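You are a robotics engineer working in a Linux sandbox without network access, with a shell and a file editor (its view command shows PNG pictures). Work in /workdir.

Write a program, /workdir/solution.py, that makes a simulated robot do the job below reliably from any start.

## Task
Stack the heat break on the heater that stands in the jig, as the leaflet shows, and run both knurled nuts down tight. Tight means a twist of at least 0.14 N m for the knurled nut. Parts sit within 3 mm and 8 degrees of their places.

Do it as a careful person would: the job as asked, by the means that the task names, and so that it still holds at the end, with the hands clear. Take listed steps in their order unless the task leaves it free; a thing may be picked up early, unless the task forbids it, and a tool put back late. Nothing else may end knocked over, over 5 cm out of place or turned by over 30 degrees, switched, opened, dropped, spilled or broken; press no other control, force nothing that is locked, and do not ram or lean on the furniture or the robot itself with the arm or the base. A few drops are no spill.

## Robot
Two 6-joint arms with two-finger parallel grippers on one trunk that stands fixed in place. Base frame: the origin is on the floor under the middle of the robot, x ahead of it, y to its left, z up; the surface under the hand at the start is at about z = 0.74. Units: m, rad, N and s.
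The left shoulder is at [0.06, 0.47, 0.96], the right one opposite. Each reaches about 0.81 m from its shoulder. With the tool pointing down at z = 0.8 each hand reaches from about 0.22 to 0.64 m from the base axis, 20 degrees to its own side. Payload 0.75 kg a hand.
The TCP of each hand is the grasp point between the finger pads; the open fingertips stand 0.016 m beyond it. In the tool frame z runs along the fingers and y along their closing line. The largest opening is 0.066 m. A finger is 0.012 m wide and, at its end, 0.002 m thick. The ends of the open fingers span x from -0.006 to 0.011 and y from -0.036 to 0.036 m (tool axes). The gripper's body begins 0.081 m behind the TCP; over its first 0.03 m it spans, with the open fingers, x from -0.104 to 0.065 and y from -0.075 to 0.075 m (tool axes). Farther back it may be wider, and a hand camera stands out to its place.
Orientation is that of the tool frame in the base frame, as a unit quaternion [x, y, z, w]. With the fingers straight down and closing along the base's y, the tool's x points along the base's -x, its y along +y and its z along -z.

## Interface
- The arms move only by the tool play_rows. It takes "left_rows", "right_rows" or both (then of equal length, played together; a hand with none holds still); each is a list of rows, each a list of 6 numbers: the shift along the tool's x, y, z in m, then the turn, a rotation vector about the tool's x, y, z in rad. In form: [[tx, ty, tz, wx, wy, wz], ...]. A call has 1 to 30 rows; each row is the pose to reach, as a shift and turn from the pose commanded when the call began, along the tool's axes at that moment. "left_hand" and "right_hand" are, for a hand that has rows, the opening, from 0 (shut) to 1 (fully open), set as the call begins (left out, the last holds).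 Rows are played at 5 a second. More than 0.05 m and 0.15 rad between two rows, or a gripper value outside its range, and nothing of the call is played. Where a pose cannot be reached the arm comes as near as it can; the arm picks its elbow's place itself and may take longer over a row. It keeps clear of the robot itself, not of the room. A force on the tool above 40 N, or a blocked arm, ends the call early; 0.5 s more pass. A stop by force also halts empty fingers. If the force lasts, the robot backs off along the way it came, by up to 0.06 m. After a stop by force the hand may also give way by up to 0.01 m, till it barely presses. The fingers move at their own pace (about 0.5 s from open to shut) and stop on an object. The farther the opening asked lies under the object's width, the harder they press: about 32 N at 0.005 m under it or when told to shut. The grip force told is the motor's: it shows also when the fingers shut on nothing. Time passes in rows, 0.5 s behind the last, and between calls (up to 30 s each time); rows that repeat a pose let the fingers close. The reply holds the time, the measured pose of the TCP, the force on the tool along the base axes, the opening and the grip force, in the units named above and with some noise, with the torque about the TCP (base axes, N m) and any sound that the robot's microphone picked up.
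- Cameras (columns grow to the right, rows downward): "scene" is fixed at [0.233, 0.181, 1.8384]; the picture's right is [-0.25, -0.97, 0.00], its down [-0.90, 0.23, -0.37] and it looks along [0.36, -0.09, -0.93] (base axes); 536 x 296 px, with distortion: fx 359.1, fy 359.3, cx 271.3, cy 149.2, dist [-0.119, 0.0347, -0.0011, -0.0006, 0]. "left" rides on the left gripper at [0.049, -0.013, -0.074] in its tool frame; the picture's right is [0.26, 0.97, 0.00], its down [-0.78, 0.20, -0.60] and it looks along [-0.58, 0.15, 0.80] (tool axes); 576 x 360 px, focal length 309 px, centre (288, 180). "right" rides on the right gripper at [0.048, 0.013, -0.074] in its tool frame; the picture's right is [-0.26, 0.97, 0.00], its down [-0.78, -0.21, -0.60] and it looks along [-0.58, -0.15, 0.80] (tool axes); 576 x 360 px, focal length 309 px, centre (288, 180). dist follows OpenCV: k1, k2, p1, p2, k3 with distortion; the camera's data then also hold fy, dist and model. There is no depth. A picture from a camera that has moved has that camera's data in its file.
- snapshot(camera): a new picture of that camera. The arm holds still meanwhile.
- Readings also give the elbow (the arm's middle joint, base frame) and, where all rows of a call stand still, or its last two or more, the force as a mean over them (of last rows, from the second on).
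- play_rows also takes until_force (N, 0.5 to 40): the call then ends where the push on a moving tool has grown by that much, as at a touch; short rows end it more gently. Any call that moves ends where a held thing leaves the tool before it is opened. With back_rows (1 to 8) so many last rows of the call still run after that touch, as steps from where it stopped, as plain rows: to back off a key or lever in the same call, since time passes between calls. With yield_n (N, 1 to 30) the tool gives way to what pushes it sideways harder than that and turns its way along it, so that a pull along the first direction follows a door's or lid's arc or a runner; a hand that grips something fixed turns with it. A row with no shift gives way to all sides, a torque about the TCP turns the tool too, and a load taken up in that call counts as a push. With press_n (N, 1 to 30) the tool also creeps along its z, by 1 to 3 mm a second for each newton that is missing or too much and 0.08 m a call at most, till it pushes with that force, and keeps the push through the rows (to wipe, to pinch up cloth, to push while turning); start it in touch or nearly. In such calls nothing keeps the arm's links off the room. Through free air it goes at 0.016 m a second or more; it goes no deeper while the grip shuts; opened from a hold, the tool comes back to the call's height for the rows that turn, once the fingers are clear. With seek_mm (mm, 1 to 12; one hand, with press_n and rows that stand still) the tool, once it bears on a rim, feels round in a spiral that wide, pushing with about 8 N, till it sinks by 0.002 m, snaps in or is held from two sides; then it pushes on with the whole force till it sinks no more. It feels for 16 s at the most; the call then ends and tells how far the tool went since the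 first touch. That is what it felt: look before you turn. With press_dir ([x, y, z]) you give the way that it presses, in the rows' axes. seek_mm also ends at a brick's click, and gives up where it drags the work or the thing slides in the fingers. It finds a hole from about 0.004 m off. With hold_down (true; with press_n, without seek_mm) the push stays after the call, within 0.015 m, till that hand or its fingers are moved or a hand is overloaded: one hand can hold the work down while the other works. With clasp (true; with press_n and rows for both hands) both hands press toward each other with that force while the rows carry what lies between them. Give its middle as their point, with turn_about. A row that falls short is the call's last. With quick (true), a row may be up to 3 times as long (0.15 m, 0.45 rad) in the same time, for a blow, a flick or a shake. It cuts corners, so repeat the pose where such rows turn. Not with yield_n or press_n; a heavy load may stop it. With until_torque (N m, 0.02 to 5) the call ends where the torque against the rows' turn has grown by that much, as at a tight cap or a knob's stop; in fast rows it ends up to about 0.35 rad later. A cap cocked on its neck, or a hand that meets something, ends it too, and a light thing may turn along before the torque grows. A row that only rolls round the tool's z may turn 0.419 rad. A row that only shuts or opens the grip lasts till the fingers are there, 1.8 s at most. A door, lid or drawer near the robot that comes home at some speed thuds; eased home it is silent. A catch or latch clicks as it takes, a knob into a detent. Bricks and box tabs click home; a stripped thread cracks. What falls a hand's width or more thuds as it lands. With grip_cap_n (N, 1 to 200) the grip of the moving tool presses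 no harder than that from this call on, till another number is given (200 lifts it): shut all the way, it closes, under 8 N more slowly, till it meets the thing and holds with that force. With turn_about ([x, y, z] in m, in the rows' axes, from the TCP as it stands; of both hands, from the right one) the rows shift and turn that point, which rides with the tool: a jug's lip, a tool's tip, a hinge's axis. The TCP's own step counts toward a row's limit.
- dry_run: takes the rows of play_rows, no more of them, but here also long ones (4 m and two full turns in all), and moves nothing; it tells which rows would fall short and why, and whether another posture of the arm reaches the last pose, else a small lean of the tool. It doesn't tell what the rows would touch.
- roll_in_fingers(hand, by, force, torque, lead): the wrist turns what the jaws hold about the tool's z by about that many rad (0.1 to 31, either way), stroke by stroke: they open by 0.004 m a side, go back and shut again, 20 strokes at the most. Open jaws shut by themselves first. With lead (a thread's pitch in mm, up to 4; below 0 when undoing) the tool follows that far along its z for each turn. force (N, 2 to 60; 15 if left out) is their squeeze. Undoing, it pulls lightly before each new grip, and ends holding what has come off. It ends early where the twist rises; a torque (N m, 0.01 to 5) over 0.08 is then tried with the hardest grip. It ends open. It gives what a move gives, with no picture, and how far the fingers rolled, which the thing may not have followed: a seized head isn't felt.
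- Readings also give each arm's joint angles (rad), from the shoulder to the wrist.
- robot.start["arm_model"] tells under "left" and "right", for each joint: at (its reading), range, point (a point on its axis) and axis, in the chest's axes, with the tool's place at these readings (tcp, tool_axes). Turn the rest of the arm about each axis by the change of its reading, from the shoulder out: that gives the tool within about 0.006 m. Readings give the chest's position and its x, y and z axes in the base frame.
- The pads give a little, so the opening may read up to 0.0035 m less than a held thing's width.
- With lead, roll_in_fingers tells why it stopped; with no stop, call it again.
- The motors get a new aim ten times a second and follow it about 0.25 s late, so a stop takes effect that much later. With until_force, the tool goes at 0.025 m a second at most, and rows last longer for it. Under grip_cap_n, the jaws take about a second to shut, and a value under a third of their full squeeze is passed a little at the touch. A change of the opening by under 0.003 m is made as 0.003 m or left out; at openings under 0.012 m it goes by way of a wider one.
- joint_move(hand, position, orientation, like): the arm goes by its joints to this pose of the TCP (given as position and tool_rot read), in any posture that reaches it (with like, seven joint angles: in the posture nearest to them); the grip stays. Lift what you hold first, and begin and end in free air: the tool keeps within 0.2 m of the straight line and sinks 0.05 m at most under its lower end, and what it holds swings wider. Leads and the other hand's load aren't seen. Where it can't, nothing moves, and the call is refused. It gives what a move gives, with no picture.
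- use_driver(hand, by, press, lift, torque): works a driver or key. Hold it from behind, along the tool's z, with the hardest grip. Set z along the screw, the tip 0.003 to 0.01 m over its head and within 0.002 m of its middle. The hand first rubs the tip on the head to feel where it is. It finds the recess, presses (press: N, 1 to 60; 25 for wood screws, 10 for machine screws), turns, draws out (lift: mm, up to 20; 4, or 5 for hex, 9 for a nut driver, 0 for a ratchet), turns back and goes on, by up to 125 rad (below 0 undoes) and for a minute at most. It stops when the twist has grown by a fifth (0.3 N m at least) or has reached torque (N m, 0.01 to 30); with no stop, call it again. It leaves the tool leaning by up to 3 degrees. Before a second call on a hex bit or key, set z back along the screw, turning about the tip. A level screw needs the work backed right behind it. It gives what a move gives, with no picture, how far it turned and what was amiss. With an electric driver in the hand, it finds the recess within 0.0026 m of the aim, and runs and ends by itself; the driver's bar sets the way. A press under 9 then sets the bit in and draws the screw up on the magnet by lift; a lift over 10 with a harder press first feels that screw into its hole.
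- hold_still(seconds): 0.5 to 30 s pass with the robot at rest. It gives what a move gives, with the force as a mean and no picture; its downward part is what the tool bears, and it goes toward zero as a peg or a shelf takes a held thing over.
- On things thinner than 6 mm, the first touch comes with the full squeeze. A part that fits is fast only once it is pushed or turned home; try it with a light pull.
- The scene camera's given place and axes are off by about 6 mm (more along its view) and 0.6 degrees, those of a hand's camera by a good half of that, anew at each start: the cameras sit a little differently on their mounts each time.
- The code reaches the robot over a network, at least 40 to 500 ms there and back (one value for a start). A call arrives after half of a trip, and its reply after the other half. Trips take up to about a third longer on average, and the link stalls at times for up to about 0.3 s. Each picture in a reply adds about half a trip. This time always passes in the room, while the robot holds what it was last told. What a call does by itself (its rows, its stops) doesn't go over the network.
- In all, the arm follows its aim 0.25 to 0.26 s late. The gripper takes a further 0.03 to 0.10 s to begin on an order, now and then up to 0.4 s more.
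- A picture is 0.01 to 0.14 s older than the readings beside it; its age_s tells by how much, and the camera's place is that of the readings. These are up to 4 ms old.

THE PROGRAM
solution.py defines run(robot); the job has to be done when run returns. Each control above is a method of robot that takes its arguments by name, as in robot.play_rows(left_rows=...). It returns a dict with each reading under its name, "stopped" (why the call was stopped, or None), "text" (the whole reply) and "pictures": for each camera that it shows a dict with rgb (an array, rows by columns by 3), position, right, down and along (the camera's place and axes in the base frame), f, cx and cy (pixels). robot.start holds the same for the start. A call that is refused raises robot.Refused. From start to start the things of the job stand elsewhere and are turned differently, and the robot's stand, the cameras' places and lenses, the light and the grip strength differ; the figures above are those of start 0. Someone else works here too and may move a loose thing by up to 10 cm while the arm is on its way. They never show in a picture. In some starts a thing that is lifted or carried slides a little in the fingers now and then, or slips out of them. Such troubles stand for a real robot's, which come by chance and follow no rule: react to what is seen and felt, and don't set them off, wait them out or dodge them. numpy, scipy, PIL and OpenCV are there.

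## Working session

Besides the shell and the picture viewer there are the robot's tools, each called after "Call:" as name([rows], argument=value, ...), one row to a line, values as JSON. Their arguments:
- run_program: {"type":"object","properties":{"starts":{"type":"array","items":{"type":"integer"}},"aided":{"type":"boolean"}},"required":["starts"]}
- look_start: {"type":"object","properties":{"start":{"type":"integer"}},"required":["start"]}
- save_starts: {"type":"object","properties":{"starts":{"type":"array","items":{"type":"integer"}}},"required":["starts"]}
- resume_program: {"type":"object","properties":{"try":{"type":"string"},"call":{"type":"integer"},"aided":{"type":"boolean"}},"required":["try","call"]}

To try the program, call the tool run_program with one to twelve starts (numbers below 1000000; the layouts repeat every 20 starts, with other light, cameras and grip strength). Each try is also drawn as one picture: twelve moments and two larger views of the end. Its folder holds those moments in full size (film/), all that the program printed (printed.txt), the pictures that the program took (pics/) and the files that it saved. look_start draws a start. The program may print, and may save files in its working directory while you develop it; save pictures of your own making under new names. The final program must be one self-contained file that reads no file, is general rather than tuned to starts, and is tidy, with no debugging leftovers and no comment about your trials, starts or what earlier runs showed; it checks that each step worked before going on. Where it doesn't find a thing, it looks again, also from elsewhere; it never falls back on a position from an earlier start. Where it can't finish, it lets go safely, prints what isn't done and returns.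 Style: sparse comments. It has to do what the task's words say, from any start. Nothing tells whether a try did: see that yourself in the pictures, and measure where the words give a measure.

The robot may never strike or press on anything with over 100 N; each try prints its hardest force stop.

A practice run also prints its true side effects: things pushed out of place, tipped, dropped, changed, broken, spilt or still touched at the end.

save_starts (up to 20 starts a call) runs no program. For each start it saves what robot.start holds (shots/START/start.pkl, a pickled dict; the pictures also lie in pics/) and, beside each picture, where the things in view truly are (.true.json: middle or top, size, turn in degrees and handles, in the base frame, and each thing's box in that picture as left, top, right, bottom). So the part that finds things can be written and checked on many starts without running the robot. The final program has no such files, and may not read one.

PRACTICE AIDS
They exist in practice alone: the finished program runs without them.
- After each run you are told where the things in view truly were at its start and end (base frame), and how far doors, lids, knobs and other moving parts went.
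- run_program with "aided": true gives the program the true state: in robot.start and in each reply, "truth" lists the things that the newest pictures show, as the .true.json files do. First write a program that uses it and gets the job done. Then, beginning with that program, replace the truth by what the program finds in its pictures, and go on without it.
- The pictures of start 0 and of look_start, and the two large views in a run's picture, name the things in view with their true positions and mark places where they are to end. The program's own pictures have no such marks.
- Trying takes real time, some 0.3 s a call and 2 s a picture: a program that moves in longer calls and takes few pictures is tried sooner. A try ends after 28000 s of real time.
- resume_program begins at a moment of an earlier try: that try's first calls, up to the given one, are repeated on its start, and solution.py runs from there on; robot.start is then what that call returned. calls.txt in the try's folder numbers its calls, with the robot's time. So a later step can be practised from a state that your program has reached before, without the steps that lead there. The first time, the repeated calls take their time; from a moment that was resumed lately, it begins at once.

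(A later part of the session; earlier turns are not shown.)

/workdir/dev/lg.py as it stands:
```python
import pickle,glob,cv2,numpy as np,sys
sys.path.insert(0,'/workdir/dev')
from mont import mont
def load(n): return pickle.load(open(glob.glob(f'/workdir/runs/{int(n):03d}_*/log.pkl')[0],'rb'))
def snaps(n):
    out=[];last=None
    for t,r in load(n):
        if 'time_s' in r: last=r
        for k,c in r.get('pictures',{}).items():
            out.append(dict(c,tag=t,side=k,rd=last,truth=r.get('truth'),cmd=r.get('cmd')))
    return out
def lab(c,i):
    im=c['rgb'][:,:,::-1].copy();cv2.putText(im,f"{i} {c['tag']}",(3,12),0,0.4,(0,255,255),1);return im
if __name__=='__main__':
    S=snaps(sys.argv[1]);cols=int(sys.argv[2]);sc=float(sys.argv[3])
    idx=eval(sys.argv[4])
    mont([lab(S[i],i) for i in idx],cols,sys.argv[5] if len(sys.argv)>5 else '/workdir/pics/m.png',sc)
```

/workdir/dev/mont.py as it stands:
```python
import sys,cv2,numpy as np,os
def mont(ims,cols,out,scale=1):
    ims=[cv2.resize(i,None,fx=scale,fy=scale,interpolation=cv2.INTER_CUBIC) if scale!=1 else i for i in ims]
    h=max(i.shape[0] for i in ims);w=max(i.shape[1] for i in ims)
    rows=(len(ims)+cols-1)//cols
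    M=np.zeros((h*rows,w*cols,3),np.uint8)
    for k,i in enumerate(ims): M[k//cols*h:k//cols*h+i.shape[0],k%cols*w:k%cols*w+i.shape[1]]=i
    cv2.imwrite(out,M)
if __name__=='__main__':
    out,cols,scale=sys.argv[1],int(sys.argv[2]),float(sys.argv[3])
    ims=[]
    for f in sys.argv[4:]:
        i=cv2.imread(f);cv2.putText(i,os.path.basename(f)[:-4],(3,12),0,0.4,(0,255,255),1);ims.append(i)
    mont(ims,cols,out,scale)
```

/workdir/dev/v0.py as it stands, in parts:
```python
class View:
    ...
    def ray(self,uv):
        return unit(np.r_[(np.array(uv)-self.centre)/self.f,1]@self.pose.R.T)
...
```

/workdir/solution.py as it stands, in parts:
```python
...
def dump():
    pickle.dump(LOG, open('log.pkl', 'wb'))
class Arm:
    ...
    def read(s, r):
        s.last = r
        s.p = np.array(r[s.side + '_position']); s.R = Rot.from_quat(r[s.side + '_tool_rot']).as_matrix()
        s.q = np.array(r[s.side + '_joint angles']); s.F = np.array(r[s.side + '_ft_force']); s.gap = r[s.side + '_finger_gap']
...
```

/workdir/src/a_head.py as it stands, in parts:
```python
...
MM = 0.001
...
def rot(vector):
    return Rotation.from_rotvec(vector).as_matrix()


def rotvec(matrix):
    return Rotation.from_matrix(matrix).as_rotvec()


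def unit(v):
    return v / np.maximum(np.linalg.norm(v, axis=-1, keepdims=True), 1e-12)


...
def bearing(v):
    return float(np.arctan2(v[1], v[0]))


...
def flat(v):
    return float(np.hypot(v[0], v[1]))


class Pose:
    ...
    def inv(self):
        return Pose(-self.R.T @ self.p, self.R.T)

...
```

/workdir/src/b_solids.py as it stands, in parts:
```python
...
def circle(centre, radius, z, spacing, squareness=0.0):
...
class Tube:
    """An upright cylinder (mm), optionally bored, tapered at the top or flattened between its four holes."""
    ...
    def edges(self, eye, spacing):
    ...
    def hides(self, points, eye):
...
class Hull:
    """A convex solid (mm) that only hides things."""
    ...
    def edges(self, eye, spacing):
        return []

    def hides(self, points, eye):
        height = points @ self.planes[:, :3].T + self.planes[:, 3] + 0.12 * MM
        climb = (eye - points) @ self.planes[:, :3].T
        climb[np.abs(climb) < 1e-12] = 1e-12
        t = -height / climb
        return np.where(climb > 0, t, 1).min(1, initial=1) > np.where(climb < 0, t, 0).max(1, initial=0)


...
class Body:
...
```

```bash
cd /workdir && cat runs/009_start4/out.txt | sed 's/  */ /g'
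```

```text
0.1 1 0 [0.06 0.23 0.28 0.13 0.3 0.05] rad [1.4 1.5 1.6 1.3 1.4 1.5 1.7 1.8 1.8 1.8] lat [-4.8 -4.9 -4.9 -4.3 -4.2 -4.3 -4.2 -4.2 -4.2 -4.4]
0.25 1 0 [0.17 0.24 0.16 0.18 0.81 0.29] rad [2.7 2.8 2.1 2.3 2.4 2.5 2.7 3. 3.1 3.3] lat [-2.9 -3.1 -3.4 -3.5 -3.7 -3.7 -3.9 -3.8 -4. -4.2]
0.5 1 0 [0.22 0.34 0.31 0.28 0.83 0.77] rad [3. 3.3 3.4 3.8 3.4 3.3 3.7 3.4 3.7 4.1] lat [-3.2 -3.5 -3.8 -3. -3.4 -3.3 -3.5 -3.4 -3.7 -4.1]
1 1 0 [0.28 0.24 0.32 0.54 1.26 1.11] rad [4.1 4. 4. 4. 4.7 5.4 5.1 4.1 4.3 4. ] lat [-2.5 -2.7 -2.9 -2.6 -3.3 -2.3 -2.5 -3. -2.9 -2.8]
2 1 0 [0.24 0.52 0.48 0.5 1.09 0.76] rad [4.2 4.3 4.3 4.4 4.3 4.2 4.9 4.2 4. 4.4] lat [-3.5 -3. -4.9 -4. -2.9 -2.5 -3.3 -3.7 -3.5 -4.1]
4 1 0 [0.34 0.39 0.45 0.69 0.84 1.05] rad [4.2 4.6 4.1 4.2 3.5 3.6 4.3 4. 3.3 3.4] lat [-2.8 -3.7 -3.8 -3.4 -3.7 -3.5 -3. -2.3 -2.5 -3.8]
1 5 0 [0.35 0.42 0.2 0.32 0.52 0.92] rad [3.2 3.7 3.3 3. 3.1 3.3 3.5 3.3 3.1 3.8] lat [-3.6 -3. -2.7 -3.4 -3.5 -3.6 -3.4 -2.6 -2.5 -3.3]
0.25 1 0.0005 [0.19 0.25 0.31 0.79 0.9 0.55] rad [3.5 3.1 3.3 3.5 2.8 2.8 3. 2.7 2.8 2.9] lat [-4.3 -4. -4.1 -4.3 -4.5 -3.7 -3.9 -4. -4.1 -3.2]
0.25 1 0.003 [0.24 0.47 0.27 1.33 1.53 3.68] rad [3.9 4. 4.2 3.2 3.3 3.3 3.3 3.5 3.8 4.1] lat [-2.2 -2.3 -2.5 -0.9 -1. -1.3 -0.5 -0.6 0.7 0.4]
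1 1 0.003 [0.28 0.44 0.4 1.65 1.16 2.74] rad [4. 4.1 3.8 4.2 3.7 3.8 3.7 3.8 4.5 4.2] lat [-3. -3.4 -4. -2.8 -2.9 -1.8 -2.6 -2.8 -3.3 -2.3]
1 1 0.01 [0.39 0.6 0.6 2.49 2.39 2.86] rad [4. 3.8 3.5 3.7 3.1 4. 4.2 4.1 2.9 3. ] lat [-4.3 -2.4 -1.6 0.3 0.3 0.2 2.1 3.1 3.6 2.8]
```

```bash
cd /workdir
cat > dev/t.py <<'E'
exec(open('dev/geo.py').read().split("if __name__")[0])
np.set_printoptions(precision=4)
for side in ('left','right'):
    M=[]
    for s in range(20):
        d=pickle.load(open(f'shots/{s}/start.pkl','rb'))
        M.append(Pose(d[side+'_position'],Rotation.from_quat(d[side+'_tool_rot']).as_matrix()).inv()@View(d['pictures'][side]).told)
    X=np.array([np.r_[m.p,rotvec(m.R)] for m in M]);print(X.mean(0),X.std(0))
    M=[Pose(c['rd'][side+'_position'],Rotation.from_quat(c['rd'][side+'_tool_rot']).as_matrix()).inv()@View(c).told for c in snaps(4) if c['side']==side]
    X=np.array([np.r_[m.p,rotvec(m.R)] for m in M]);print(np.median(X,0)*1000,X.std(0))
    if side=='left': m=np.median(X,0)
S=snaps(4)
mount=Pose((0,0,0),rot([0,0,.017]))@(Pose(m[:3],rot(m[3:]))+np.array([-4,-1,-2,-2,-8,-17])*MM)
v=View(S[1],mount)
def at(uv,y):
    d=v.ray(uv);return (v.pose.p+d*(y-v.pose.p[1])/d[1])*1000
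for uv,y in (((192,71),-.033),((191,104),-.033),((399,125),.033),((386,149),.033)): print(at(uv,y))
mont([cv2.resize((255*(S[i]['rgb'][:,:,::-1]/255.)**.6).astype(np.uint8),None,fx=1.5,fy=1.5) for i in (13,16,14,15)],2,'pics/m.png')
print([S[i]['rd']['left_finger_gap'] for i in (13,16,14,15)])
E
python3 dev/t.py
```

```text
[ 0.0476 -0.0136 -0.0747 -0.5429 -0.4187  1.2638] [0.0007 0.0002 0.0009 0.001  0.0008 0.0011]
[  48.4583  -13.9072  -74.2369 -544.0558 -418.6268 1263.9318] [0.0002 0.0002 0.0001 0.0016 0.0014 0.0006]
[ 0.0491  0.013  -0.0734 -0.4482 -0.5827  1.7595] [0.0002 0.0002 0.0002 0.0011 0.0008 0.0009]
[  49.059    12.8965  -73.4271 -448.0896 -582.7689 1759.8364] [0.0002 0.0001 0.0003 0.0011 0.0012 0.0011]
[ 10.4013 -33.      12.0009]
[ -0.8047 -33.      14.2108]
[ 8.8211 33.     15.0377]
[-0.7126 33.     15.1549]
[0.0659, 0.0402, 0.0121, 0.0]
```

View /workdir/pics/m.png

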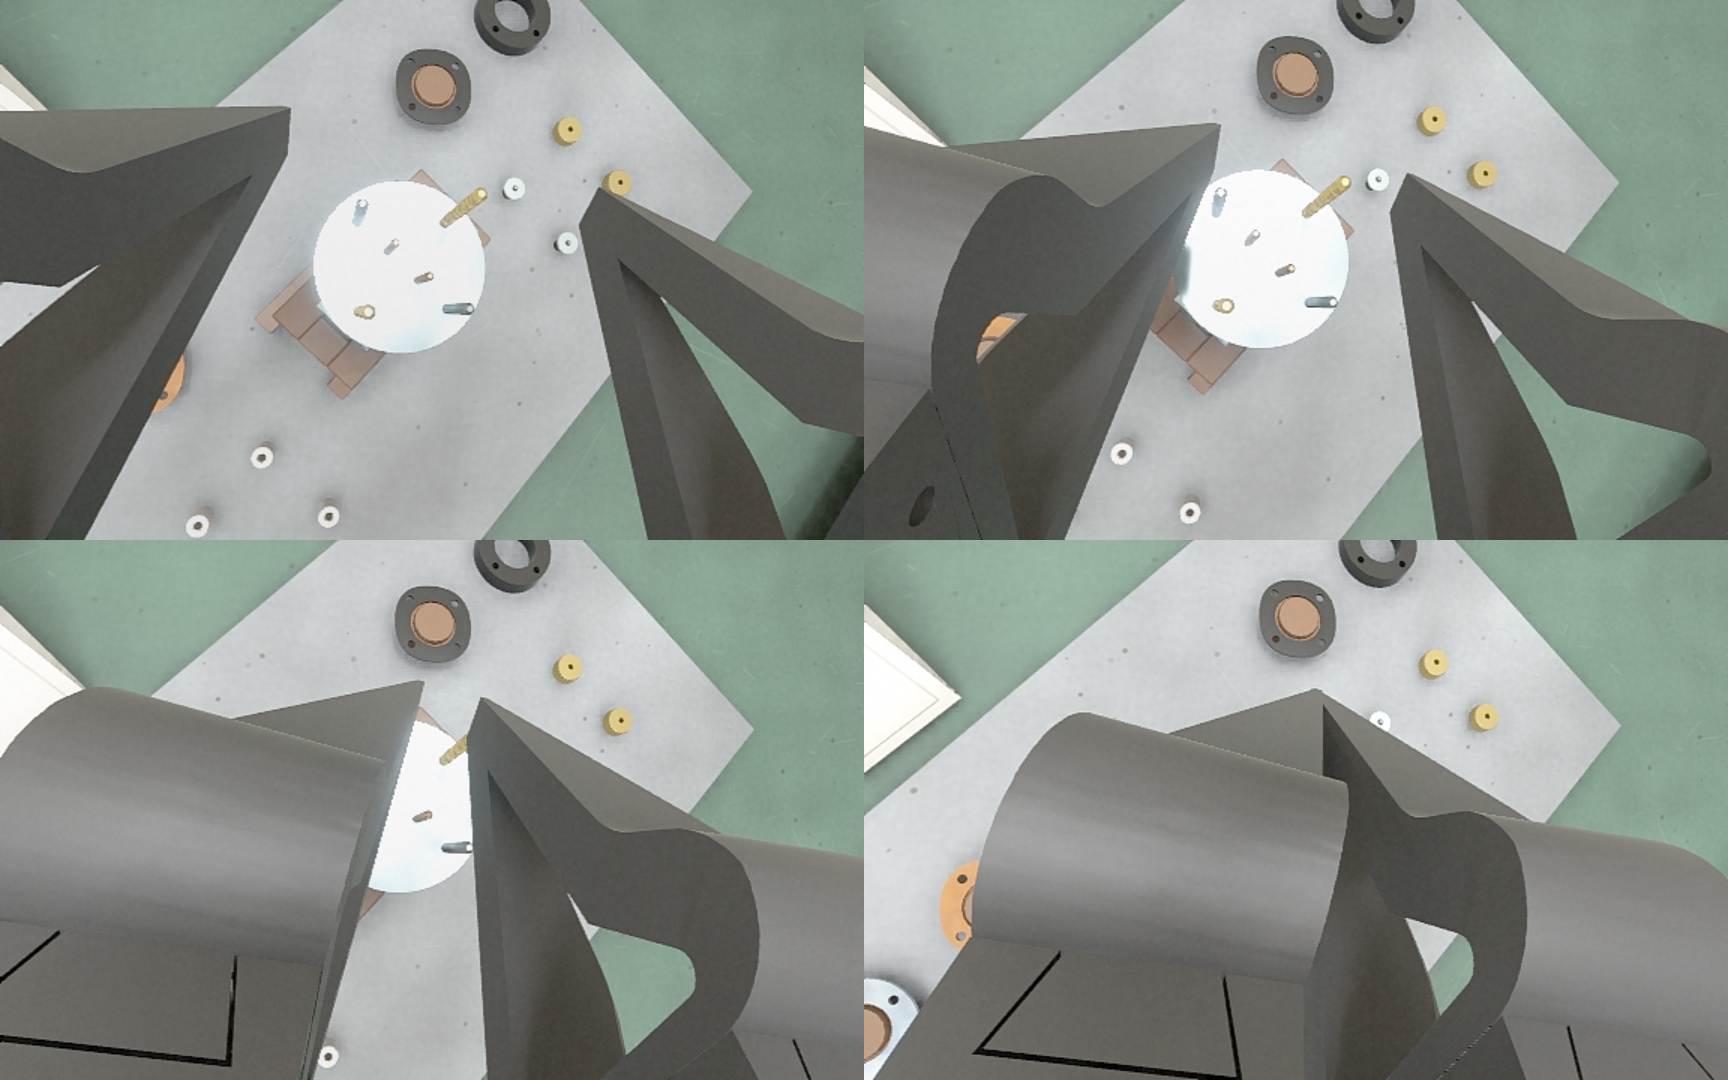

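```bash
cd /workdir && cat > dev/t.py <<'E'
exec(open('dev/geo.py').read().split("if __name__")[0])
from scipy.optimize import least_squares
S=snaps(4)
m=np.array([48.5,-13.85,-74.2,-543.8,-418.6,1263.9])*MM
mount=Pose((0,0,0),rot([0,0,.017]))@(Pose(m[:3],rot(m[3:]))+np.array([-4,-1,-2,-2,-8,-17])*MM)
for dy in (0,):
  v=View(S[1],mount+np.array([0,dy*MM,0]))
  def R(uv,gap,s):
    d=v.ray((np.array(uv)+.5)/1.5-.5)*[1,s,1];o=v.pose.p*[1,s,1]*1000-[0,gap/2,0];return o,d
  def tri(rs):
    A=sum(np.eye(3)-np.outer(d,d) for o,d in rs);b=sum((np.eye(3)-np.outer(d,d))@o for o,d in rs);return np.linalg.solve(A,b)
  print('A',tri([R((290,107),65.9,-1),R((357,124),40.2,-1),R((424,141),12.1,-1)]))
  print('C',tri([R((599,188),65.9,1),R((542,174),40.2,1),R((481,157),12.1,1)]))
  print('AC',tri([R((290,107),65.9,-1),R((599,188),65.9,1)]),tri([R((424,141),12.1,-1),R((481,157),12.1,1)]))
  print('BD',tri([R((288,155),65.9,-1),R((579,226),65.9,1),R((526,212),40.2,1)]))
  print('apex',tri([R((250,176),65.9,-1),R((619,259),65.9,1),R((558,247),40.2,1),R((489,229),12.1,1)]))
  def line(L):
    N=[];b=[]
    for a,c,g,s in L:
        o,d=R(a,g,s);n=unit(np.cross(d,R(c,g,s)[1]));N.append(n);b.append(n@o)
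    N=np.array(N);b=np.array(b)
    return [np.r_[np.linalg.lstsq(N[:,:2],b-N[:,2]*z,rcond=None)[0],z] for z in (15,0,-30)]
  print('outer+x',line([((280,106),(0,111),65.9,-1),((351,123),(80,147),40.2,-1),((415,141),(235,178),12.1,-1),((604,190),(864,327),65.9,1),((547,175),(793,319),40.2,1),((486,158),(720,292),12.1,1)]))
  print('inner-x',line([((288,155),(90,539),65.9,-1),((579,226),(648,539),65.9,1),((526,212),(572,539),40.2,1),((348,178),(200,539),40.2,-1),((470,200),(487,539),12.1,1)]))
  print('inner+x',line([((290,107),(100,168),65.9,-1),((357,124),(245,203),40.2,-1),((599,188),(800,330),65.9,1),((542,174),(690,305),40.2,1),((481,157),(595,277),12.1,1)]))
E
python3 dev/t.py
```

```text
A [ 9.39  0.19 14.93]
C [ 9.09 -0.26 14.53]
AC [ 8.81  0.48 15.75] [ 8.8   0.18 16.1 ]
BD [-0.59 -0.23 14.38]
apex [ 2.32  2.35 -2.1 ]
outer+x [array([ 8.46,  3.13, 15.  ]), array([10.98, 10.9 ,  0.  ]), array([ 16.03,  26.45, -30.  ])]
inner-x [array([-0.41, -0.16, 15.  ]), array([-5.88,  1.32,  0.  ]), array([-16.81,   4.28, -30.  ])]
inner+x [array([ 8.6 ,  0.78, 15.  ]), array([11.16,  2.74,  0.  ]), array([ 16.26,   6.65, -30.  ])]
```

```bash
cd /workdir && cat > src/c_kit.py <<'E'
# ---------------------------------------------------------------- the kit and the gripper (mm)

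TABLE_HEIGHT = 0.74
BOARD_SIZE = (330, 560, 10)
STAND_HEIGHT = 12
RING_STANDS = [(75, 220), (75, 130), (75, -130)]
WASHER_STANDS = [(-15, -120), (-70, -120)]
BOARD = ([Box((-165, 165), (-280, 280), (-10, 0)), Box((-14, 34), (-47.8, 47.8), (12, 105.8)),
          Box((-26, 34), (-70, 70), (0, 12.5), drawn=False)]
         + [tube for at in RING_STANDS for tube in (Tube(19, 0, STAND_HEIGHT, at=at), Tube(13.5, 12, 16, at=at))])
HEATER_IN_JIG = Pose(np.array([10, 0, 152.2]) * MM)

STUD_CIRCLE = 22.5
LONG_STUDS = [Tube(1.9, 0, 43.9, at=(0, s * STUD_CIRCLE), taper=(0.85, 1.2)) for s in (-1, 1)]
SHORT_STUDS = [Tube(1.75, 0, 28.8, at=(s * STUD_CIRCLE, 0), taper=(1.0, 1.5)) for s in (1, -1)]
TERMINALS = [Tube(1.3, 0, 21.9, at=(s * 7.5, 0), taper=(0.75, 1.1)) for s in (1, -1)]
PINS = LONG_STUDS + SHORT_STUDS + TERMINALS
HEATER = [Tube(31.1, -3, 0), Box((-18, 18), (-31, 31), (-46, -3), drawn=False)] + PINS

FINGER_END = [(x, y, 15.5) for x in (-0.8, 9.2) for y in (0, 3)] + [(x, y, -30) for x in (-17, 17) for y in (3, 27)]
FINGER_ROOT = [(x, y, z) for x, z in ((-17, -28), (17, -28), (28, -38), (-30, -80), (30, -80)) for y in (3, 33)]
FINGERS = {s: [Hull(np.array(c) * [1, s, 1]) for c in (FINGER_END, FINGER_ROOT)] for s in (1, -1)}
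PALM = [Box((-104, 65), (-75, 75), (-200, -81), drawn=False)]
PINCH = np.array([4, 0, 11]) * MM
FULL_GAP = 66 * MM


class Kind:
    def __init__(self, name, solids, colour, grip_height, stands=()):
        self.name, self.solids, self.colour, self.stands = name, solids, colour, stands
        self.grip_height = grip_height * MM
        self.radius, self.height = solids[0].r, solids[0].z1
        self.width = 2 * (self.radius - solids[0].squareness)
        self.is_ring = bool(solids[0].holes)


SLEEVE = Kind("red sleeve", [Tube(4.7, 0, 24.5, 1.8)], "red", 20)
BROWN_RING = Kind("brown fibre ring", [Tube(28.5, 0, 1.8, 15.9, squareness=1.55, holes=2.45)], "orange", 1, RING_STANDS)
SPACER = Kind("ceramic spacer", [Tube(6.05, 0, 13.6, 2.15)], "pale", 10)
STEEL_RING = Kind("steel backing ring", [Tube(28.5, 0, 1.8, 15.9, holes=2.45)], "pale", 1, RING_STANDS)
BLACK_RING = Kind("black fibre ring", [Tube(28.5, 0, 1.8, 15.9, squareness=1.55, holes=2.45)], "black", 1, RING_STANDS)
COLLAR = Kind("black collar", [Tube(28.5, 0, 12, 15.9, holes=2.45)], "black", 10)
WASHER = Kind("washer", [Tube(7.8, 0, 1.9, 2.15)], "pale", 1, WASHER_STANDS)
NUT = Kind("knurled nut", [Tube(9.5, 3.2, 13, 1.7)], "brass", 11)


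E
cat > src/d_vision.py <<'E'
# ---------------------------------------------------------------- pictures

def spread(mm, degrees=0.0):
    return np.r_[np.broadcast_to(mm, 3) * MM, np.broadcast_to(degrees, 3) * DEG]


class View:
    """A picture, the pose of its camera and the bodies that may hide one another in it."""

    def __init__(self, picture, pose=None, bodies=()):
        self.rgb = np.asarray(picture["rgb"], np.float32)
        r, g, b = cv2.split(self.rgb)
        self.tones = cv2.merge([0.3 * r + 0.55 * g + 0.15 * b, 0.9 * (r - g), 0.9 * ((r + g) / 2 - b)])
        self.f, self.centre = picture["f"], np.array([picture["cx"], picture["cy"]]) - 0.5
        self.radial = np.asarray(picture.get("dist", (0, 0)))[:2]
        self.size = np.array(self.rgb.shape[1::-1])
        axes = np.array([picture["right"], picture["down"], picture["along"]]).T
        self.pose = pose or Pose(picture["position"], rot(rotvec(axes)))
        self.bodies = list(bodies)

    def project(self, points):
        c = self.pose.inv()(points)
        xy = np.clip(c[..., :2] / np.maximum(c[..., 2:], 1e-6), -3, 3)
        if self.radial.any():
            r2 = (xy ** 2).sum(-1, keepdims=True)
            xy = xy * (1 + self.radial[0] * r2 + self.radial[1] * r2 ** 2)
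        return self.f * xy + self.centre

    def inside(self, uv):
        return np.all((uv > 3) & (uv < self.size - 4), axis=-1)

    def sees(self, points, also=()):
        seen = self.inside(self.project(points))
        for body in self.bodies + [b for b in also if b not in self.bodies]:
            if seen.any():
                seen[seen] = ~body.hides(points[seen], self.pose.p)
        return seen

    def scale(self, point):
        return self.f / np.linalg.norm(self.pose.p - point)

    def outline(self, body):
        points, tangents = body.edges(self.pose.p, 2.5 / self.scale(body.pose.p))
        seen = self.sees(body.pose(points), [body])
        return points[seen], tangents[seen]

    def trace(self, pose, points, tangents):
        uv = self.project(pose(points))
        along = unit(self.project(pose(points + 1e-5 * tangents)) - uv)
        return uv, along[:, ::-1] * [1, -1]

    def crossings(self, uv, normal, reach):
        """Offsets and strengths of the edges that cross each normal."""
        s = np.arange(-reach - 1.25, reach + 1.3, 0.5)
        along = normal[:, None, ::-1] * [1, -1]
        line = uv[:, None] + s[:, None] * normal[:, None]
        profile = np.mean([sample(self.tones, line + k * along) for k in (-1.2, 0, 1.2)], axis=0)
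        step = np.linalg.norm(profile[:, 3:] - profile[:, :-3], axis=2)
        a, b, c = step[:, :-2], step[:, 1:-1], step[:, 2:]
        peak = (b > a) & (b >= c) & (b > 4)
        offset = s[1:-4] + 0.75 + 0.25 * (c - a) / np.maximum(2 * b - a - c, 1e-6) * peak
        rival = np.maximum(cv2.dilate(b, np.ones((1, 11))), 1e-6)
        return offset, peak * b / (b + 15) * np.minimum(1, 1.5 * b / rival) ** 2


def sample(image, uv):
    uv = uv.astype(np.float32)
    return cv2.remap(image, uv[..., 0], uv[..., 1], cv2.INTER_LINEAR, borderMode=cv2.BORDER_REPLICATE)


def grain(tones, blur):
    """The direction of the edge at each pixel as a doubled angle, fading where there is no contrast."""
    smooth = cv2.GaussianBlur(tones, (0, 0), blur)
    gx, gy = cv2.Sobel(smooth, -1, 1, 0) / 8, cv2.Sobel(smooth, -1, 0, 1) / 8
    xx, xy, yy = (gx * gx).sum(2), (gx * gy).sum(2), (gy * gy).sum(2)
    power = xx + yy
    power = 0.6 * power + 0.4 * cv2.dilate(power, np.ones((5, 5))) + 6 / blur ** 2
    return cv2.merge([(xx - yy) / power, 2 * xy / power])


def doubled(normal):
    return np.stack([normal[..., 0] ** 2 - normal[..., 1] ** 2, 2 * normal[..., 0] * normal[..., 1]], -1)


def best_shift(view, bodies, reach, rolls=(0.0,)):
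    """The shift and roll in the picture that lay the bodies' outlines best on its edges."""
    traces = [view.trace(body.pose, *view.outline(body)) for body in bodies]
    uv, normal = (np.vstack(t) for t in zip(*traces))
    if not len(uv):
        return np.zeros(2), 0.0
    step = 1 if reach < 20 else 2
    field = cv2.copyMakeBorder(grain(view.tones, step)[1:-1, 1:-1], 1, 1, 1, 1, cv2.BORDER_CONSTANT)
    span = np.arange(-int(reach), int(reach) + 1, step)
    shifts = np.stack(np.meshgrid(span, span), -1).reshape(-1, 1, 2)
    every = 1 + len(uv) // 500
    uv, wanted = uv[::every] - view.centre, doubled(normal[::every])
    scores = np.array([(sample(field, uv @ rot(UP * roll)[:2, :2].T + view.centre + shifts) * wanted).sum(2).mean(1)
                       for roll in rolls]) - 0.04 * (shifts ** 2).sum((1, 2)) / reach ** 2
    i, k = np.unravel_index(scores.argmax(), scores.shape)
    return shifts[k, 0], rolls[i]


def aim_camera(view, bodies, reach, rolls=(0.0,)):
    (du, dv), roll = best_shift(view, bodies, reach, rolls)
    view.pose = view.pose @ Pose(R=rot([dv / view.f, -du / view.f, -roll]))


def aim_body(view, body, reach):
    scale = view.scale(body.pose.p)
    shift, _ = best_shift(view, [body], reach * scale)
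    body.pose = body.pose + view.pose.R[:, :2] @ shift / scale


class Fit:
    """Moves cameras and bodies, each held to a prior (pose, spread), till the outlines lie on the pictures' edges."""

    def __init__(self, views, bodies, priors, widths=(2.5, 1.5, 1.0, 0.7)):
        self.priors = priors
        self.columns = {item: slice(6 * i, 6 * i + 6) for i, item in enumerate(priors)}
        self.stiffness = np.diag(1 / np.maximum(np.concatenate([s for _, s in priors.values()]), 1e-6) ** 2)
        self.matches = {}
        for width in widths:
            pairs = []
            for view in views:
                for body in bodies:
                    points, tangents = view.outline(body)
                    self.matches[view, body] = np.zeros(0)
                    if len(points):
                        uv, normal = view.trace(body.pose, points, tangents)
                        pairs.append((view, body, points, uv, normal, *view.crossings(uv, normal, 2.5 * width + 2)))
            for _ in range(3):
                self.step(pairs, width)

    def step(self, pairs, width):
        self.information = np.zeros_like(self.stiffness)
        pull = self.stiffness @ np.concatenate([pose - item.pose for item, (pose, _) in self.priors.items()])
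        for view, body, points, uv, normal, offsets, strengths in pairs:
            world = body.pose(points)
            misses = offsets - ((view.project(world) - uv) * normal).sum(1, keepdims=True)
            weights = strengths * np.exp(-0.5 * (misses / width) ** 2)
            chosen = np.arange(len(points)), weights.argmax(1)
            self.matches[view, body] = weights[chosen]
            c = view.pose.inv()(world)
            slope = (view.f / c[:, 2:] * np.c_[normal, -(normal * c[:, :2]).sum(1) / c[:, 2]]) @ view.pose.R.T
            J = np.zeros((len(points), len(pull)))
            for item, sign in ((body, 1), (view, -1)):
                if item in self.columns:
                    J[:, self.columns[item]] = sign * np.c_[slope, np.cross(world - item.pose.p, slope)]
            weighted = J.T * weights[chosen] / (0.4 + 0.4 * width) ** 2
            self.information += weighted @ J
            pull += weighted @ misses[chosen]
        change = np.linalg.solve(self.information + self.stiffness, pull)
        for item, columns in self.columns.items():
            item.pose = item.pose + change[columns]

    def support(self, body, view=None):
        """The share of the body's visible outline that lies on an edge."""
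        found = np.concatenate([m for (v, b), m in self.matches.items() if b is body and view in (v, None)])
        return float((found > 0.2).sum() / max(len(found), 12))


E
cat > src/e_arm.py <<'E'
# ---------------------------------------------------------------- arms

UPPER_ARM, FOREARM, HAND_LENGTH = np.array([0.05955, 0, 0.3]), 0.3, 0.1998
FLANGE = np.array([[0, 0, 1.0], [0, 1, 0], [-1, 0, 0]])
JOINT_RANGE = np.array([[-3.0, -1.75, 0.42, -2.95, 0.12, -2.95], [3.0, 1.17, 3.0, 2.95, 2.14, 2.95]])
ERROR_SPREAD = np.r_[np.full(6, 0.03), spread((25, 25, 10), (0.7, 0.7, 2)), spread(4, 0.4)]


class Trouble(Exception):
    pass


class Interrupted(Trouble):
    pass


def hand_axes(heading, tilt, roll=0.0):
    """Fingers tilted from straight down toward a heading; with no roll they close level, the camera below them."""
    return rot(UP * heading) @ rot([0, np.pi - tilt, 0]) @ rot(UP * roll)


def pinching(point, heading, tilt):
    axes = hand_axes(heading, tilt)
    return Pose(point - axes @ PINCH, axes)


class Lag:
    """Learns how far each joint comes to rest from its command, by its load and the way it last turned."""

    def __init__(self):
        self.weights = np.array([[0, 0, 5, 0], [0, 1.5, 5, 1], [0, 1.5, 5, 1],
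                                 [0, 0, 3, 0], [0, 5, 4, 1], [0, 0, 4, 0]]) * MM
        self.doubt = np.tile(np.diag(np.array([4, 2, 3, 1]) * MM) ** 2, (6, 1, 1))

    @staticmethod
    def terms(load, way):
        return np.c_[np.ones(6), load, -way, -way * np.abs(load)]

    def expected(self, load, way):
        return (self.weights * self.terms(load, way)).sum(1)

    def learn(self, load, way, moved, lag):
        self.doubt += np.diag(np.array([2, 0, 1, 0]) * MM) ** 2 * min(1.0, 0.02 + np.abs(moved).max())
        for i, terms in enumerate(self.terms(load, way)):
            surprise = lag[i] - self.weights[i] @ terms
            if way[i] * moved[i] > 0.002 or way[i] * surprise < 0:
                gain = self.doubt[i] @ terms / (terms @ self.doubt[i] @ terms + (0.0012 if i == 0 else 0.003) ** 2)
                self.weights[i] += gain * surprise
                self.doubt[i] -= np.outer(gain, terms @ self.doubt[i])


class Arm:
    def __init__(self, robot, side, on_reply):
        self.robot, self.side, self.on_reply = robot, side, on_reply
        model = robot.start["arm_model"][side]
        self.sign = model["axis"][0][2]
        self.shoulder = Pose(np.add(model["point"][1], robot.start["chest position"]).round(3))
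        self.errors = np.zeros(18)
        self.sightings = []
        self.lag = Lag()
        self.command = None
        self.read(robot.start)
        self.mount = self.chain(self.q)[0].inv() @ View(robot.start["pictures"][side]).pose

    def chain(self, q, base=None):
        base = base or self.shoulder
        p, R, axes, points = base.p, base.R, [], []
        x, y = np.eye(3)[:2]
        for axis, angle, link in ((self.sign * UP, q[0], 0 * x), (y, q[1], UPPER_ARM), (y, q[2] - np.pi / 2, 0 * x),
                                  (self.sign * x, q[3], FOREARM * x), (y, q[4], 0 * x),
                                  (self.sign * x, q[5], HAND_LENGTH * x)):
            axes.append(R @ axis)
            points.append(p)
            R = R @ rot(axis * angle)
            p = p + R @ link
        return Pose(p, R @ FLANGE), np.array(axes), np.array(points)

    def tool_at(self, q):
        return self.chain(q + self.errors[:6], self.shoulder + self.errors[6:12])[0]

    def joints_for(self, tool):
        """The joint readings that put the true tool at a pose, or None if it is out of reach."""
        local = (self.shoulder + self.errors[6:12]).inv() @ tool
        wrist = local.p - HAND_LENGTH * local.R[:, 2]
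        upper, crook = np.linalg.norm(UPPER_ARM), np.arctan2(UPPER_ARM[0], UPPER_ARM[2])
        bend = np.arccos(np.clip((wrist @ wrist - upper ** 2 - FOREARM ** 2) / (2 * upper * FOREARM), -1, 1))
        lift = np.arctan2(flat(wrist), wrist[2]) - np.arctan2(FOREARM * np.sin(bend), upper + FOREARM * np.cos(bend))
        M = (rot(UP * bearing(wrist)) @ rot([0, lift + bend - np.pi / 2, 0])).T @ local.R @ FLANGE.T
        q = np.array([self.sign * bearing(wrist), lift - crook, bend + crook, self.sign * np.arctan2(M[1, 0], -M[2, 0]),
                      np.arccos(np.clip(M[0, 0], -1, 1)), self.sign * np.arctan2(M[0, 1], M[0, 2])]) - self.errors[:6]
        return q if np.all((q > JOINT_RANGE[0]) & (q < JOINT_RANGE[1])) else None

    @property
    def tool(self):
        return self.tool_at(self.q)

    @property
    def lens(self):
        return self.mount + self.errors[12:]

    @property
    def camera(self):
        return self.tool @ self.lens

    def toward(self, point):
        return bearing(point - self.shoulder.p)

    def hand(self, tool=None, gap=None):
        tool, gap = tool or self.tool, self.gap if gap is None else gap
        return [Body(FINGERS[s], tool @ Pose((0, s * gap / 2, 0))) for s in (1, -1)] + [Body(PALM, tool)]

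    def looking_at(self, point, distance, heading, tilt, roll=0.0):
        axes = hand_axes(heading, tilt, roll)
        return Pose(point - axes @ self.lens([0, 0, distance]), axes)

    def calibrate(self, camera, information):
        """Refit joint offsets, shoulder and camera mount to all camera poses found in pictures so far."""
        doubt = np.linalg.inv(information + np.eye(6)) + np.diag(spread(0.25, 0.06) ** 2)
        self.sightings.append((self.q, camera, np.linalg.inv(doubt)))
        for _ in range(3):
            H, pull = np.diag(ERROR_SPREAD ** -2.0), -self.errors / ERROR_SPREAD ** 2
            base = self.shoulder + self.errors[6:12]
            for q, seen, weight in self.sightings:
                tool, axes, points = self.chain(q + self.errors[:6], base)
                expected = tool @ self.lens
                J = np.c_[np.r_[np.cross(axes, expected.p - points).T, axes.T], np.eye(6), np.kron(np.eye(2), tool.R)]
                J[:3, 9:12] = np.cross(np.eye(3), expected.p - base.p).T
                H += J.T @ weight @ J
                pull += J.T @ weight @ (seen - expected)
            self.errors = self.errors + np.linalg.solve(H, pull)

    def read(self, reply):
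        q = np.delete(reply[self.side + "_joint angles"], 2)
        told = Pose(reply[self.side + "_position"], Rotation.from_quat(reply[self.side + "_tool_rot"]).as_matrix())
        pose, axes, points = self.chain(q)
        # The pose is told more finely than the joint angles are.
        noise = spread(0.1, 0.05)
        J = np.r_[np.cross(axes, pose.p - points).T, axes.T] / noise[:, None]
        self.q = q + np.linalg.solve(J.T @ J + np.eye(6) / 0.0006 ** 2, J.T @ ((told - pose) / noise))
        self.gap = reply[self.side + "_finger_gap"]
        self.reply = reply

    def load(self, q):
        pose, axes, points = self.chain(q)
        weights = ((8, (points[1] + points[2]) / 2, 1), (8, (points[2] + points[4]) / 2, 2), (9, pose([-0.015, 0, -0.11]), 5))
        return sum(weight * (axes * np.cross(UP, at - points)).sum(1) * (np.arange(6) <= last) for weight, at, last in weights)

    def anchor(self):
        """Rows count from the commanded pose, which no reading tells: set it."""
        pose = self.chain(self.q - self.lag.expected(self.load(self.q), np.zeros(6)))[0]
        self.on_reply(self.robot.joint_move(hand=self.side, position=pose.p.tolist(),
                                            orientation=Rotation.from_matrix(pose.R).as_quat().tolist(),
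                                            like=np.insert(self.q, 2, 0).tolist()))
        self.command = pose

    def play(self, poses, **options):
        while poses:
            rows = []
            for pose in poses[:30]:
                step = self.command.inv() @ pose
                if np.linalg.norm(rotvec(step.R)) > 2.4:
                    break
                rows.append(np.r_[step.p, rotvec(step.R)].round(7).tolist())
            reply = self.robot.play_rows(**{self.side + "_rows": rows}, **options)
            self.command, poses = poses[len(rows) - 1], poses[len(rows):]
            self.on_reply(reply)
            if reply["stopped"] or "out of reach" in reply["text"]:
                self.command = None
                raise Interrupted(f"the {self.side} arm stopped: {reply['stopped'] or 'out of reach'}")

    def follow(self, path, free=True, **options):
        """Play a path of joint readings, each joint's command leading it by its expected lag."""
        if self.command is None:
            self.anchor()
        start = self.q
        path = np.array([start] + list(path))
        steps = np.diff(path, axis=0)
        ways = np.sign(steps) * (np.abs(steps).sum(0) > np.array([0.3, 0.8, 1, 2, 1.5, 4]) * MM)
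        commands = [q - self.lag.expected(self.load(q), way) for q, way in zip(path, np.r_[ways[:1], ways])]
        self.play([self.chain(q)[0] for q in commands + commands[-1:]], **options)
        if free:
            self.lag.learn(self.load(self.q), ways[-1], self.q - start, self.q - commands[-1])

    def glide(self, tool, speed=0.1, straight=True, **options):
        """Go to a true pose, along a straight line or else by the joints, easing in and out."""
        start, goal = self.tool, self.joints_for(tool)
        if goal is None:
            raise Trouble(f"the {self.side} arm cannot reach {tool.p.round(3)}")
        twist = tool - start
        seconds = max(np.linalg.norm(twist[:3]) / speed, np.abs(goal - self.q).max() / 0.7)
        for n in range(int(seconds * 5) + 2, 400):
            shares = np.interp(np.arange(1, n + 1) / n, [0, 0.12, 0.75, 0.9, 1], [0, 0.07, 0.87, 0.98, 1])
            path = [self.joints_for(start + twist * s) if straight else self.q + (goal - self.q) * s for s in shares]
            if any(q is None for q in path):
                return self.glide(tool, speed, False, **options)
            poses = [start] + [self.tool_at(q) for q in path]
            hops = np.array([b - a for a, b in zip(poses, poses[1:])]).reshape(-1, 2, 3)
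            if np.all(np.linalg.norm(hops, axis=2) < [0.028, 0.095]):
                return self.follow(path, **options)

    def settle(self, tool, within=0.6 * MM, tries=4):
        for _ in range(tries):
            miss = tool(PINCH) - self.tool(PINCH)
            if flat(miss) < within and abs(miss[2]) < 1.5 * within:
                return True
            self.glide(tool, 0.04)
        return False

    def grip(self, gap, force=200):
        if self.command is None:
            self.anchor()
        self.play([self.command] * (7 if gap == 0 else 3), grip_cap_n=force,
                  **{self.side + "_hand": float(min(gap / FULL_GAP, 1))})


E
cat > dev/hook.py <<'E'
# ---- dev hooks
import pickle, time, traceback
np.set_printoptions(precision=2, suppress=True, linewidth=200)
OUT = []
LOG = []
LAGS = []
def say(*a):
    OUT.append(' '.join(' '.join(str(x).split()) if isinstance(x, np.ndarray) else '%.2f' % x if isinstance(x, float) else str(x) for x in a))
_learn = Lag.learn
def learn(self, load, way, moved, lag):
    LAGS.append((id(self), load, way, moved, lag, self.expected(load, way))); _learn(self, load, way, moved, lag)
Lag.learn = learn
def overlay(view, bodies, tag):
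    uv = [view.project(b.pose(view.outline(b)[0])).astype(np.float32) for b in bodies]
    LOG.append(dict(tag=tag, png=cv2.imencode('.png', view.rgb[:, :, ::-1].astype(np.uint8))[1], uv=uv, pose=(view.pose.p, view.pose.R), f=view.f,
                    bodies=[(getattr(getattr(b, 'kind', None), 'name', None), b.pose.p, b.pose.R) for b in bodies]))
    return len(LOG) - 1
def finish():
    pickle.dump(dict(log=LOG, lags=LAGS), open('dbg.pkl', 'wb'))
    open('out.txt', 'w').write('\n'.join(OUT) + '\n')
E
cat > dev/ov.py <<'E'
import pickle,glob,cv2,numpy as np,sys
sys.path.insert(0,'/workdir/dev')
from mont import mont
# usage: ov.py RUN cols scale "[idx]" [cropw croph] ; crop is centred on last body's outline; pictures are turned upright
D=pickle.load(open(glob.glob(f'/workdir/runs/{int(sys.argv[1]):03d}_*/dbg.pkl')[0],'rb'))['log']
cols=int(sys.argv[2]);sc=float(sys.argv[3]);ims=[]
for i in eval(sys.argv[4]):
    d=D[i];im=cv2.imdecode(d['png'],1);im=(255*(im/255.)**.75).astype(np.uint8)
    im=cv2.resize(im,None,fx=sc,fy=sc,interpolation=cv2.INTER_CUBIC)
    for k,uv in enumerate(d['uv']):
        for u in (uv+.5)*sc-.5: cv2.circle(im,(int(round(u[0])),int(round(u[1]))),0 if sc<2.5 else 1,(0,255,255) if k==len(d['uv'])-1 else (255,0,255),-1)
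    if len(sys.argv)>5:
        w,h=int(int(sys.argv[5])*sc),int(int(sys.argv[6])*sc)
        c=d['uv'][-1].mean(0)*sc if len(d['uv']) and len(d['uv'][-1]) else np.array([288,100])*sc
        x=int(np.clip(c[0]-w/2,0,im.shape[1]-w));y=int(np.clip(c[1]-h/2,0,im.shape[0]-h));im=im[y:y+h,x:x+w]
    im=im[::-1,::-1].copy();cv2.putText(im,f"{i} {d['tag']}",(3,12),0,0.45,(0,255,255),1);ims.append(im)
mont(ims,cols,'/workdir/pics/m.png')
E
cat > dev/e7.py <<'E'
class Cell:
    def __init__(s, robot):
        s.robot = robot
        s.arms = [Arm(robot, side, s.read) for side in ('left', 'right')]
        s.board = Body(BOARD, Pose([.544, -.008, .75])); s.heater = Body(HEATER, s.board.pose @ HEATER_IN_JIG)
        P = lambda k, x, y, z=0: s.mk(k, s.board.pose @ Pose(np.array([x, y, z]) * MM))
        s.parts = [P(SLEEVE, -70, 225), P(SLEEVE, -15, 225), P(BROWN_RING, 75, 130, 12), P(SPACER, -70, 170), P(SPACER, -70, 120), P(SPACER, -15, 170), P(SPACER, -15, 120),
                   P(STEEL_RING, 75, 220, 12), P(BLACK_RING, 75, -130, 12), P(COLLAR, 75, -220), P(WASHER, -70, -120, 12), P(WASHER, -15, -120, 12), P(NUT, -70, -185), P(NUT, -15, -185)]
    def mk(s, k, pose):
        b = Body(k.solids, pose); b.kind = k; return b
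    def read(s, r):
        for a in s.arms: a.read(r)
    def view(s, a):
        r = s.robot.snapshot(camera=a.side); s.truth = r.get('truth')
        return View(r['pictures'][a.side], a.camera, [s.board, s.heater] + s.parts + [b for x in s.arms for b in x.hand()[:2 if x is a else 3]])
    def sight(s, a):
        v = s.view(a); B = [s.board, s.heater] + s.parts; p0 = v.pose
        n = len(a.sightings)
        aim_camera(v, B, 50 if n == 0 else 24, np.arange(-6, 7) * DEG if n == 0 else np.arange(-2, 3) * DEG)
        f = Fit([v], B, {v: (v.pose, spread(15, 4))}, (6, 4, 2.5, 1.5, 1, .7))
        d = v.pose - p0
        a.calibrate(v.pose, f.information)
        d2 = v.pose - a.camera
        say('sight', overlay(v, B, 'sight'), f.support(s.board), f.support(s.heater), d[:3] / MM, d[3:] / DEG, 'after', d2[:3] / MM, d2[3:] / DEG)
    def survey(s, a):
        own = s.board.pose([0, -a.sign * 0.17, 0]); H = s.heater.pose([0, 0, 0.015])
        for pt, d, h, t, r in ((s.board.pose([0, -a.sign * .08, 0]), .45, 0, 0, 0), (own, .3, 0, -5, 35), (own, .3, 0, -5, -35), (own, .36, 10, 25, 140), (H, .24, 10, 60, 130), (own, .4, 0, 0, 0), (H, .25, 0, 15, 0), (H, .18, 0, 38, 0), (own, .4, 0, 0, 0)):
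            T = a.looking_at(pt, d, a.toward(pt) + a.sign * h * DEG, t * DEG, a.sign * r * DEG)
            if a.joints_for(T) is None: say('skip', d, h, t, r); continue
            a.glide(T, 0.15, False); s.sight(a)
        say(a.errors / MM)
def main(robot):
    c = Cell(robot); L, R = c.arms
    for a in c.arms: c.survey(a)
    H = c.heater.pose
    rng = np.random.default_rng(0)
    for a in c.arms:
        for k in range(3):
            for pt in (H([0, rng.uniform(-.02, .02), .065]), c.board.pose([rng.uniform(-.07, .07), -a.sign * rng.uniform(.13, .22), .05])):
                T = pinching(pt, a.toward(pt) + (a.sign * 20 * DEG if pt[2] < .9 else 0), 45 * DEG)
                mid = pinching(c.board.pose([-.04, -a.sign * .15, .24]), a.sign * 45 * DEG, 45 * DEG)
                a.glide(mid, .15, False); a.glide(T + UP * .02, .15, False)
                E = [(a.tool - (T + UP * .02))[:3]]
                for i in range(4):
                    a.glide(T, .04); E.append((a.tool - T)[:3])
                for dz in (3, 10):
                    a.glide(T + UP * -dz * MM, .02); E.append((a.tool - (T + UP * -dz * MM))[:3])
                say(a.side, pt[2], *[(e @ rot(UP * a.toward(pt)) / MM).round(1) for e in E])
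        a.glide(mid, .15, False); a.glide(mid + [-.05, -a.sign * .1, 0], .15, False)
        say(a.lag.weights / MM)
def run(robot):
    try: main(robot)
    except Exception: say(traceback.format_exc())
    finish()
E
cat src/[a-e]_*.py dev/hook.py dev/e7.py > solution.py
```

```text
(no output)
```

Call:
run_program(starts=[1,6,9])

```text
start 1: the program ran to its end; ended at 297 s after 142 calls; force stops 0; side effects: none; picture: runs/010_start1/film.png
truly, at the start (base frame, m): brown fibre ring middle [0.619, 0.122, 0.763], turned -90.0 degrees; steel backing ring middle [0.619, 0.212, 0.763], turned -90.0 degrees; black fibre ring middle [0.619, -0.138, 0.763], turned -90.0 degrees; thick black collar middle [0.619, -0.228, 0.756], turned -90.0 degrees; ceramic spacer middle [0.529, 0.112, 0.757], turned -90.0 degrees; ceramic spacer middle [0.529, 0.162, 0.757], turned -90.0 degrees; ceramic spacer middle [0.474, 0.112, 0.757], turned -90.0 degrees; ceramic spacer middle [0.474, 0.162, 0.757], turned -90.0 degrees; red terminal sleeve middle [0.529, 0.217, 0.762], turned -90.0 degrees; wide washer middle [0.529, -0.128, 0.763], turned -90.0 degrees; red terminal sleeve middle [0.474, 0.217, 0.762], turned -90.0 degrees; wide washer middle [0.474, -0.128, 0.763], turned -90.0 degrees; knurled nut middle [0.529, -0.193, 0.756], turned -90.0 degrees; knurled nut middle [0.474, -0.193, 0.756], turned -90.0 degrees; upright heater middle [0.554, -0.008, 0.85], turned -90.0 degrees; heat break kit board middle [0.544, -0.008, 0.798], turned -90.0 degrees
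truly, at the end (base frame, m): brown fibre ring middle [0.619, 0.122, 0.763], turned -90.0 degrees; steel backing ring middle [0.619, 0.212, 0.763], turned -90.0 degrees; black fibre ring middle [0.619, -0.138, 0.763], turned -90.0 degrees; thick black collar middle [0.619, -0.228, 0.756], turned -90.0 degrees; ceramic spacer middle [0.529, 0.112, 0.757], turned -90.0 degrees; ceramic spacer middle [0.529, 0.162, 0.757], turned -90.0 degrees; ceramic spacer middle [0.474, 0.112, 0.757], turned -90.0 degrees; ceramic spacer middle [0.474, 0.162, 0.757], turned -90.0 degrees; red terminal sleeve middle [0.529, 0.217, 0.762], turned -90.0 degrees; red terminal sleeve middle [0.474, 0.217, 0.762], turned -90.0 degrees; knurled nut middle [0.529, -0.193, 0.756], turned -90.0 degrees; knurled nut middle [0.474, -0.193, 0.756], turned -90.0 degrees; upright heater middle [0.554, -0.008, 0.85], turned -90.0 degrees; heat break kit board middle [0.544, -0.008, 0.798], turned -90.0 degrees; heat break kit leaflet middle [0.821, 0.273, 0.873], turned -88.0 degrees

start 6: the program ran to its end; ended at 328 s after 142 calls; force stops 0; side effects: none; picture: runs/010_start6/film.png
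truly, at the start (base frame, m): brown fibre ring middle [0.619, 0.122, 0.763], turned -90.0 degrees; steel backing ring middle [0.619, 0.212, 0.763], turned -90.0 degrees; black fibre ring middle [0.619, -0.138, 0.763], turned -90.0 degrees; thick black collar middle [0.619, -0.228, 0.756], turned -90.0 degrees; ceramic spacer middle [0.529, 0.112, 0.757], turned -90.0 degrees; ceramic spacer middle [0.529, 0.162, 0.757], turned -90.0 degrees; ceramic spacer middle [0.474, 0.112, 0.757], turned -90.0 degrees; ceramic spacer middle [0.474, 0.162, 0.757], turned -90.0 degrees; red terminal sleeve middle [0.529, 0.217, 0.762], turned -90.0 degrees; wide washer middle [0.529, -0.128, 0.763], turned -90.0 degrees; red terminal sleeve middle [0.474, 0.217, 0.762], turned -90.0 degrees; wide washer middle [0.474, -0.128, 0.763], turned -90.0 degrees; knurled nut middle [0.529, -0.193, 0.756], turned -90.0 degrees; knurled nut middle [0.474, -0.193, 0.756], turned -90.0 degrees; upright heater middle [0.554, -0.008, 0.85], turned -90.0 degrees; heat break kit board middle [0.544, -0.008, 0.798], turned -90.0 degrees
truly, at the end (base frame, m): brown fibre ring middle [0.619, 0.122, 0.763], turned -90.0 degrees; steel backing ring middle [0.619, 0.212, 0.763], turned -90.0 degrees; black fibre ring middle [0.619, -0.138, 0.763], turned -90.0 degrees; thick black collar middle [0.619, -0.228, 0.756], turned -90.0 degrees; ceramic spacer middle [0.529, 0.112, 0.757], turned -90.0 degrees; ceramic spacer middle [0.529, 0.162, 0.757], turned -90.0 degrees; ceramic spacer middle [0.474, 0.112, 0.757], turned -90.0 degrees; ceramic spacer middle [0.474, 0.162, 0.757], turned -90.0 degrees; red terminal sleeve middle [0.529, 0.217, 0.762], turned -90.0 degrees; red terminal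 sleeve middle [0.474, 0.217, 0.762], turned -90.0 degrees; knurled nut middle [0.474, -0.193, 0.756], turned -90.0 degrees; upright heater middle [0.554, -0.008, 0.85], turned -90.0 degrees; heat break kit board middle [0.544, -0.008, 0.798], turned -90.0 degrees; heat break kit leaflet middle [0.829, 0.311, 0.873], turned -92.0 degrees

start 9: the program ran to its end; ended at 323 s after 142 calls; force stops 0; side effects: none; picture: runs/010_start9/film.png
truly, at the start (base frame, m): brown fibre ring middle [0.619, 0.122, 0.763], turned -90.0 degrees; steel backing ring middle [0.619, 0.212, 0.763], turned -90.0 degrees; black fibre ring middle [0.619, -0.138, 0.763], turned -90.0 degrees; thick black collar middle [0.619, -0.228, 0.756], turned -90.0 degrees; ceramic spacer middle [0.529, 0.112, 0.757], turned -90.0 degrees; ceramic spacer middle [0.529, 0.162, 0.757], turned -90.0 degrees; ceramic spacer middle [0.474, 0.112, 0.757], turned -90.0 degrees; ceramic spacer middle [0.474, 0.162, 0.757], turned -90.0 degrees; red terminal sleeve middle [0.529, 0.217, 0.762], turned -90.0 degrees; wide washer middle [0.529, -0.128, 0.763], turned -90.0 degrees; red terminal sleeve middle [0.474, 0.217, 0.762], turned -90.0 degrees; wide washer middle [0.474, -0.128, 0.763], turned -90.0 degrees; knurled nut middle [0.529, -0.193, 0.756], turned -90.0 degrees; knurled nut middle [0.474, -0.193, 0.756], turned -90.0 degrees; upright heater middle [0.554, -0.008, 0.85], turned -90.0 degrees; heat break kit board middle [0.544, -0.008, 0.798], turned -90.0 degrees
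truly, at the end (base frame, m): brown fibre ring middle [0.619, 0.122, 0.763], turned -90.0 degrees; steel backing ring middle [0.619, 0.212, 0.763], turned -90.0 degrees; black fibre ring middle [0.619, -0.138, 0.763], turned -90.0 degrees; thick black collar middle [0.619, -0.228, 0.756], turned -90.0 degrees; ceramic spacer middle [0.529, 0.112, 0.757], turned -90.0 degrees; ceramic spacer middle [0.529, 0.162, 0.757], turned -90.0 degrees; ceramic spacer middle [0.474, 0.112, 0.757], turned -90.0 degrees; ceramic spacer middle [0.474, 0.162, 0.757], turned -90.0 degrees; red terminal sleeve middle [0.529, 0.217, 0.762], turned -90.0 degrees; red terminal sleeve middle [0.474, 0.217, 0.762], turned -90.0 degrees; knurled nut middle [0.529, -0.193, 0.756], turned -90.0 degrees; knurled nut middle [0.474, -0.193, 0.756], turned -90.0 degrees; upright heater middle [0.554, -0.008, 0.85], turned -90.0 degrees; heat break kit board middle [0.544, -0.008, 0.798], turned -90.0 degrees; heat break kit leaflet middle [0.832, 0.23, 0.873], turned -91.0 degrees
```

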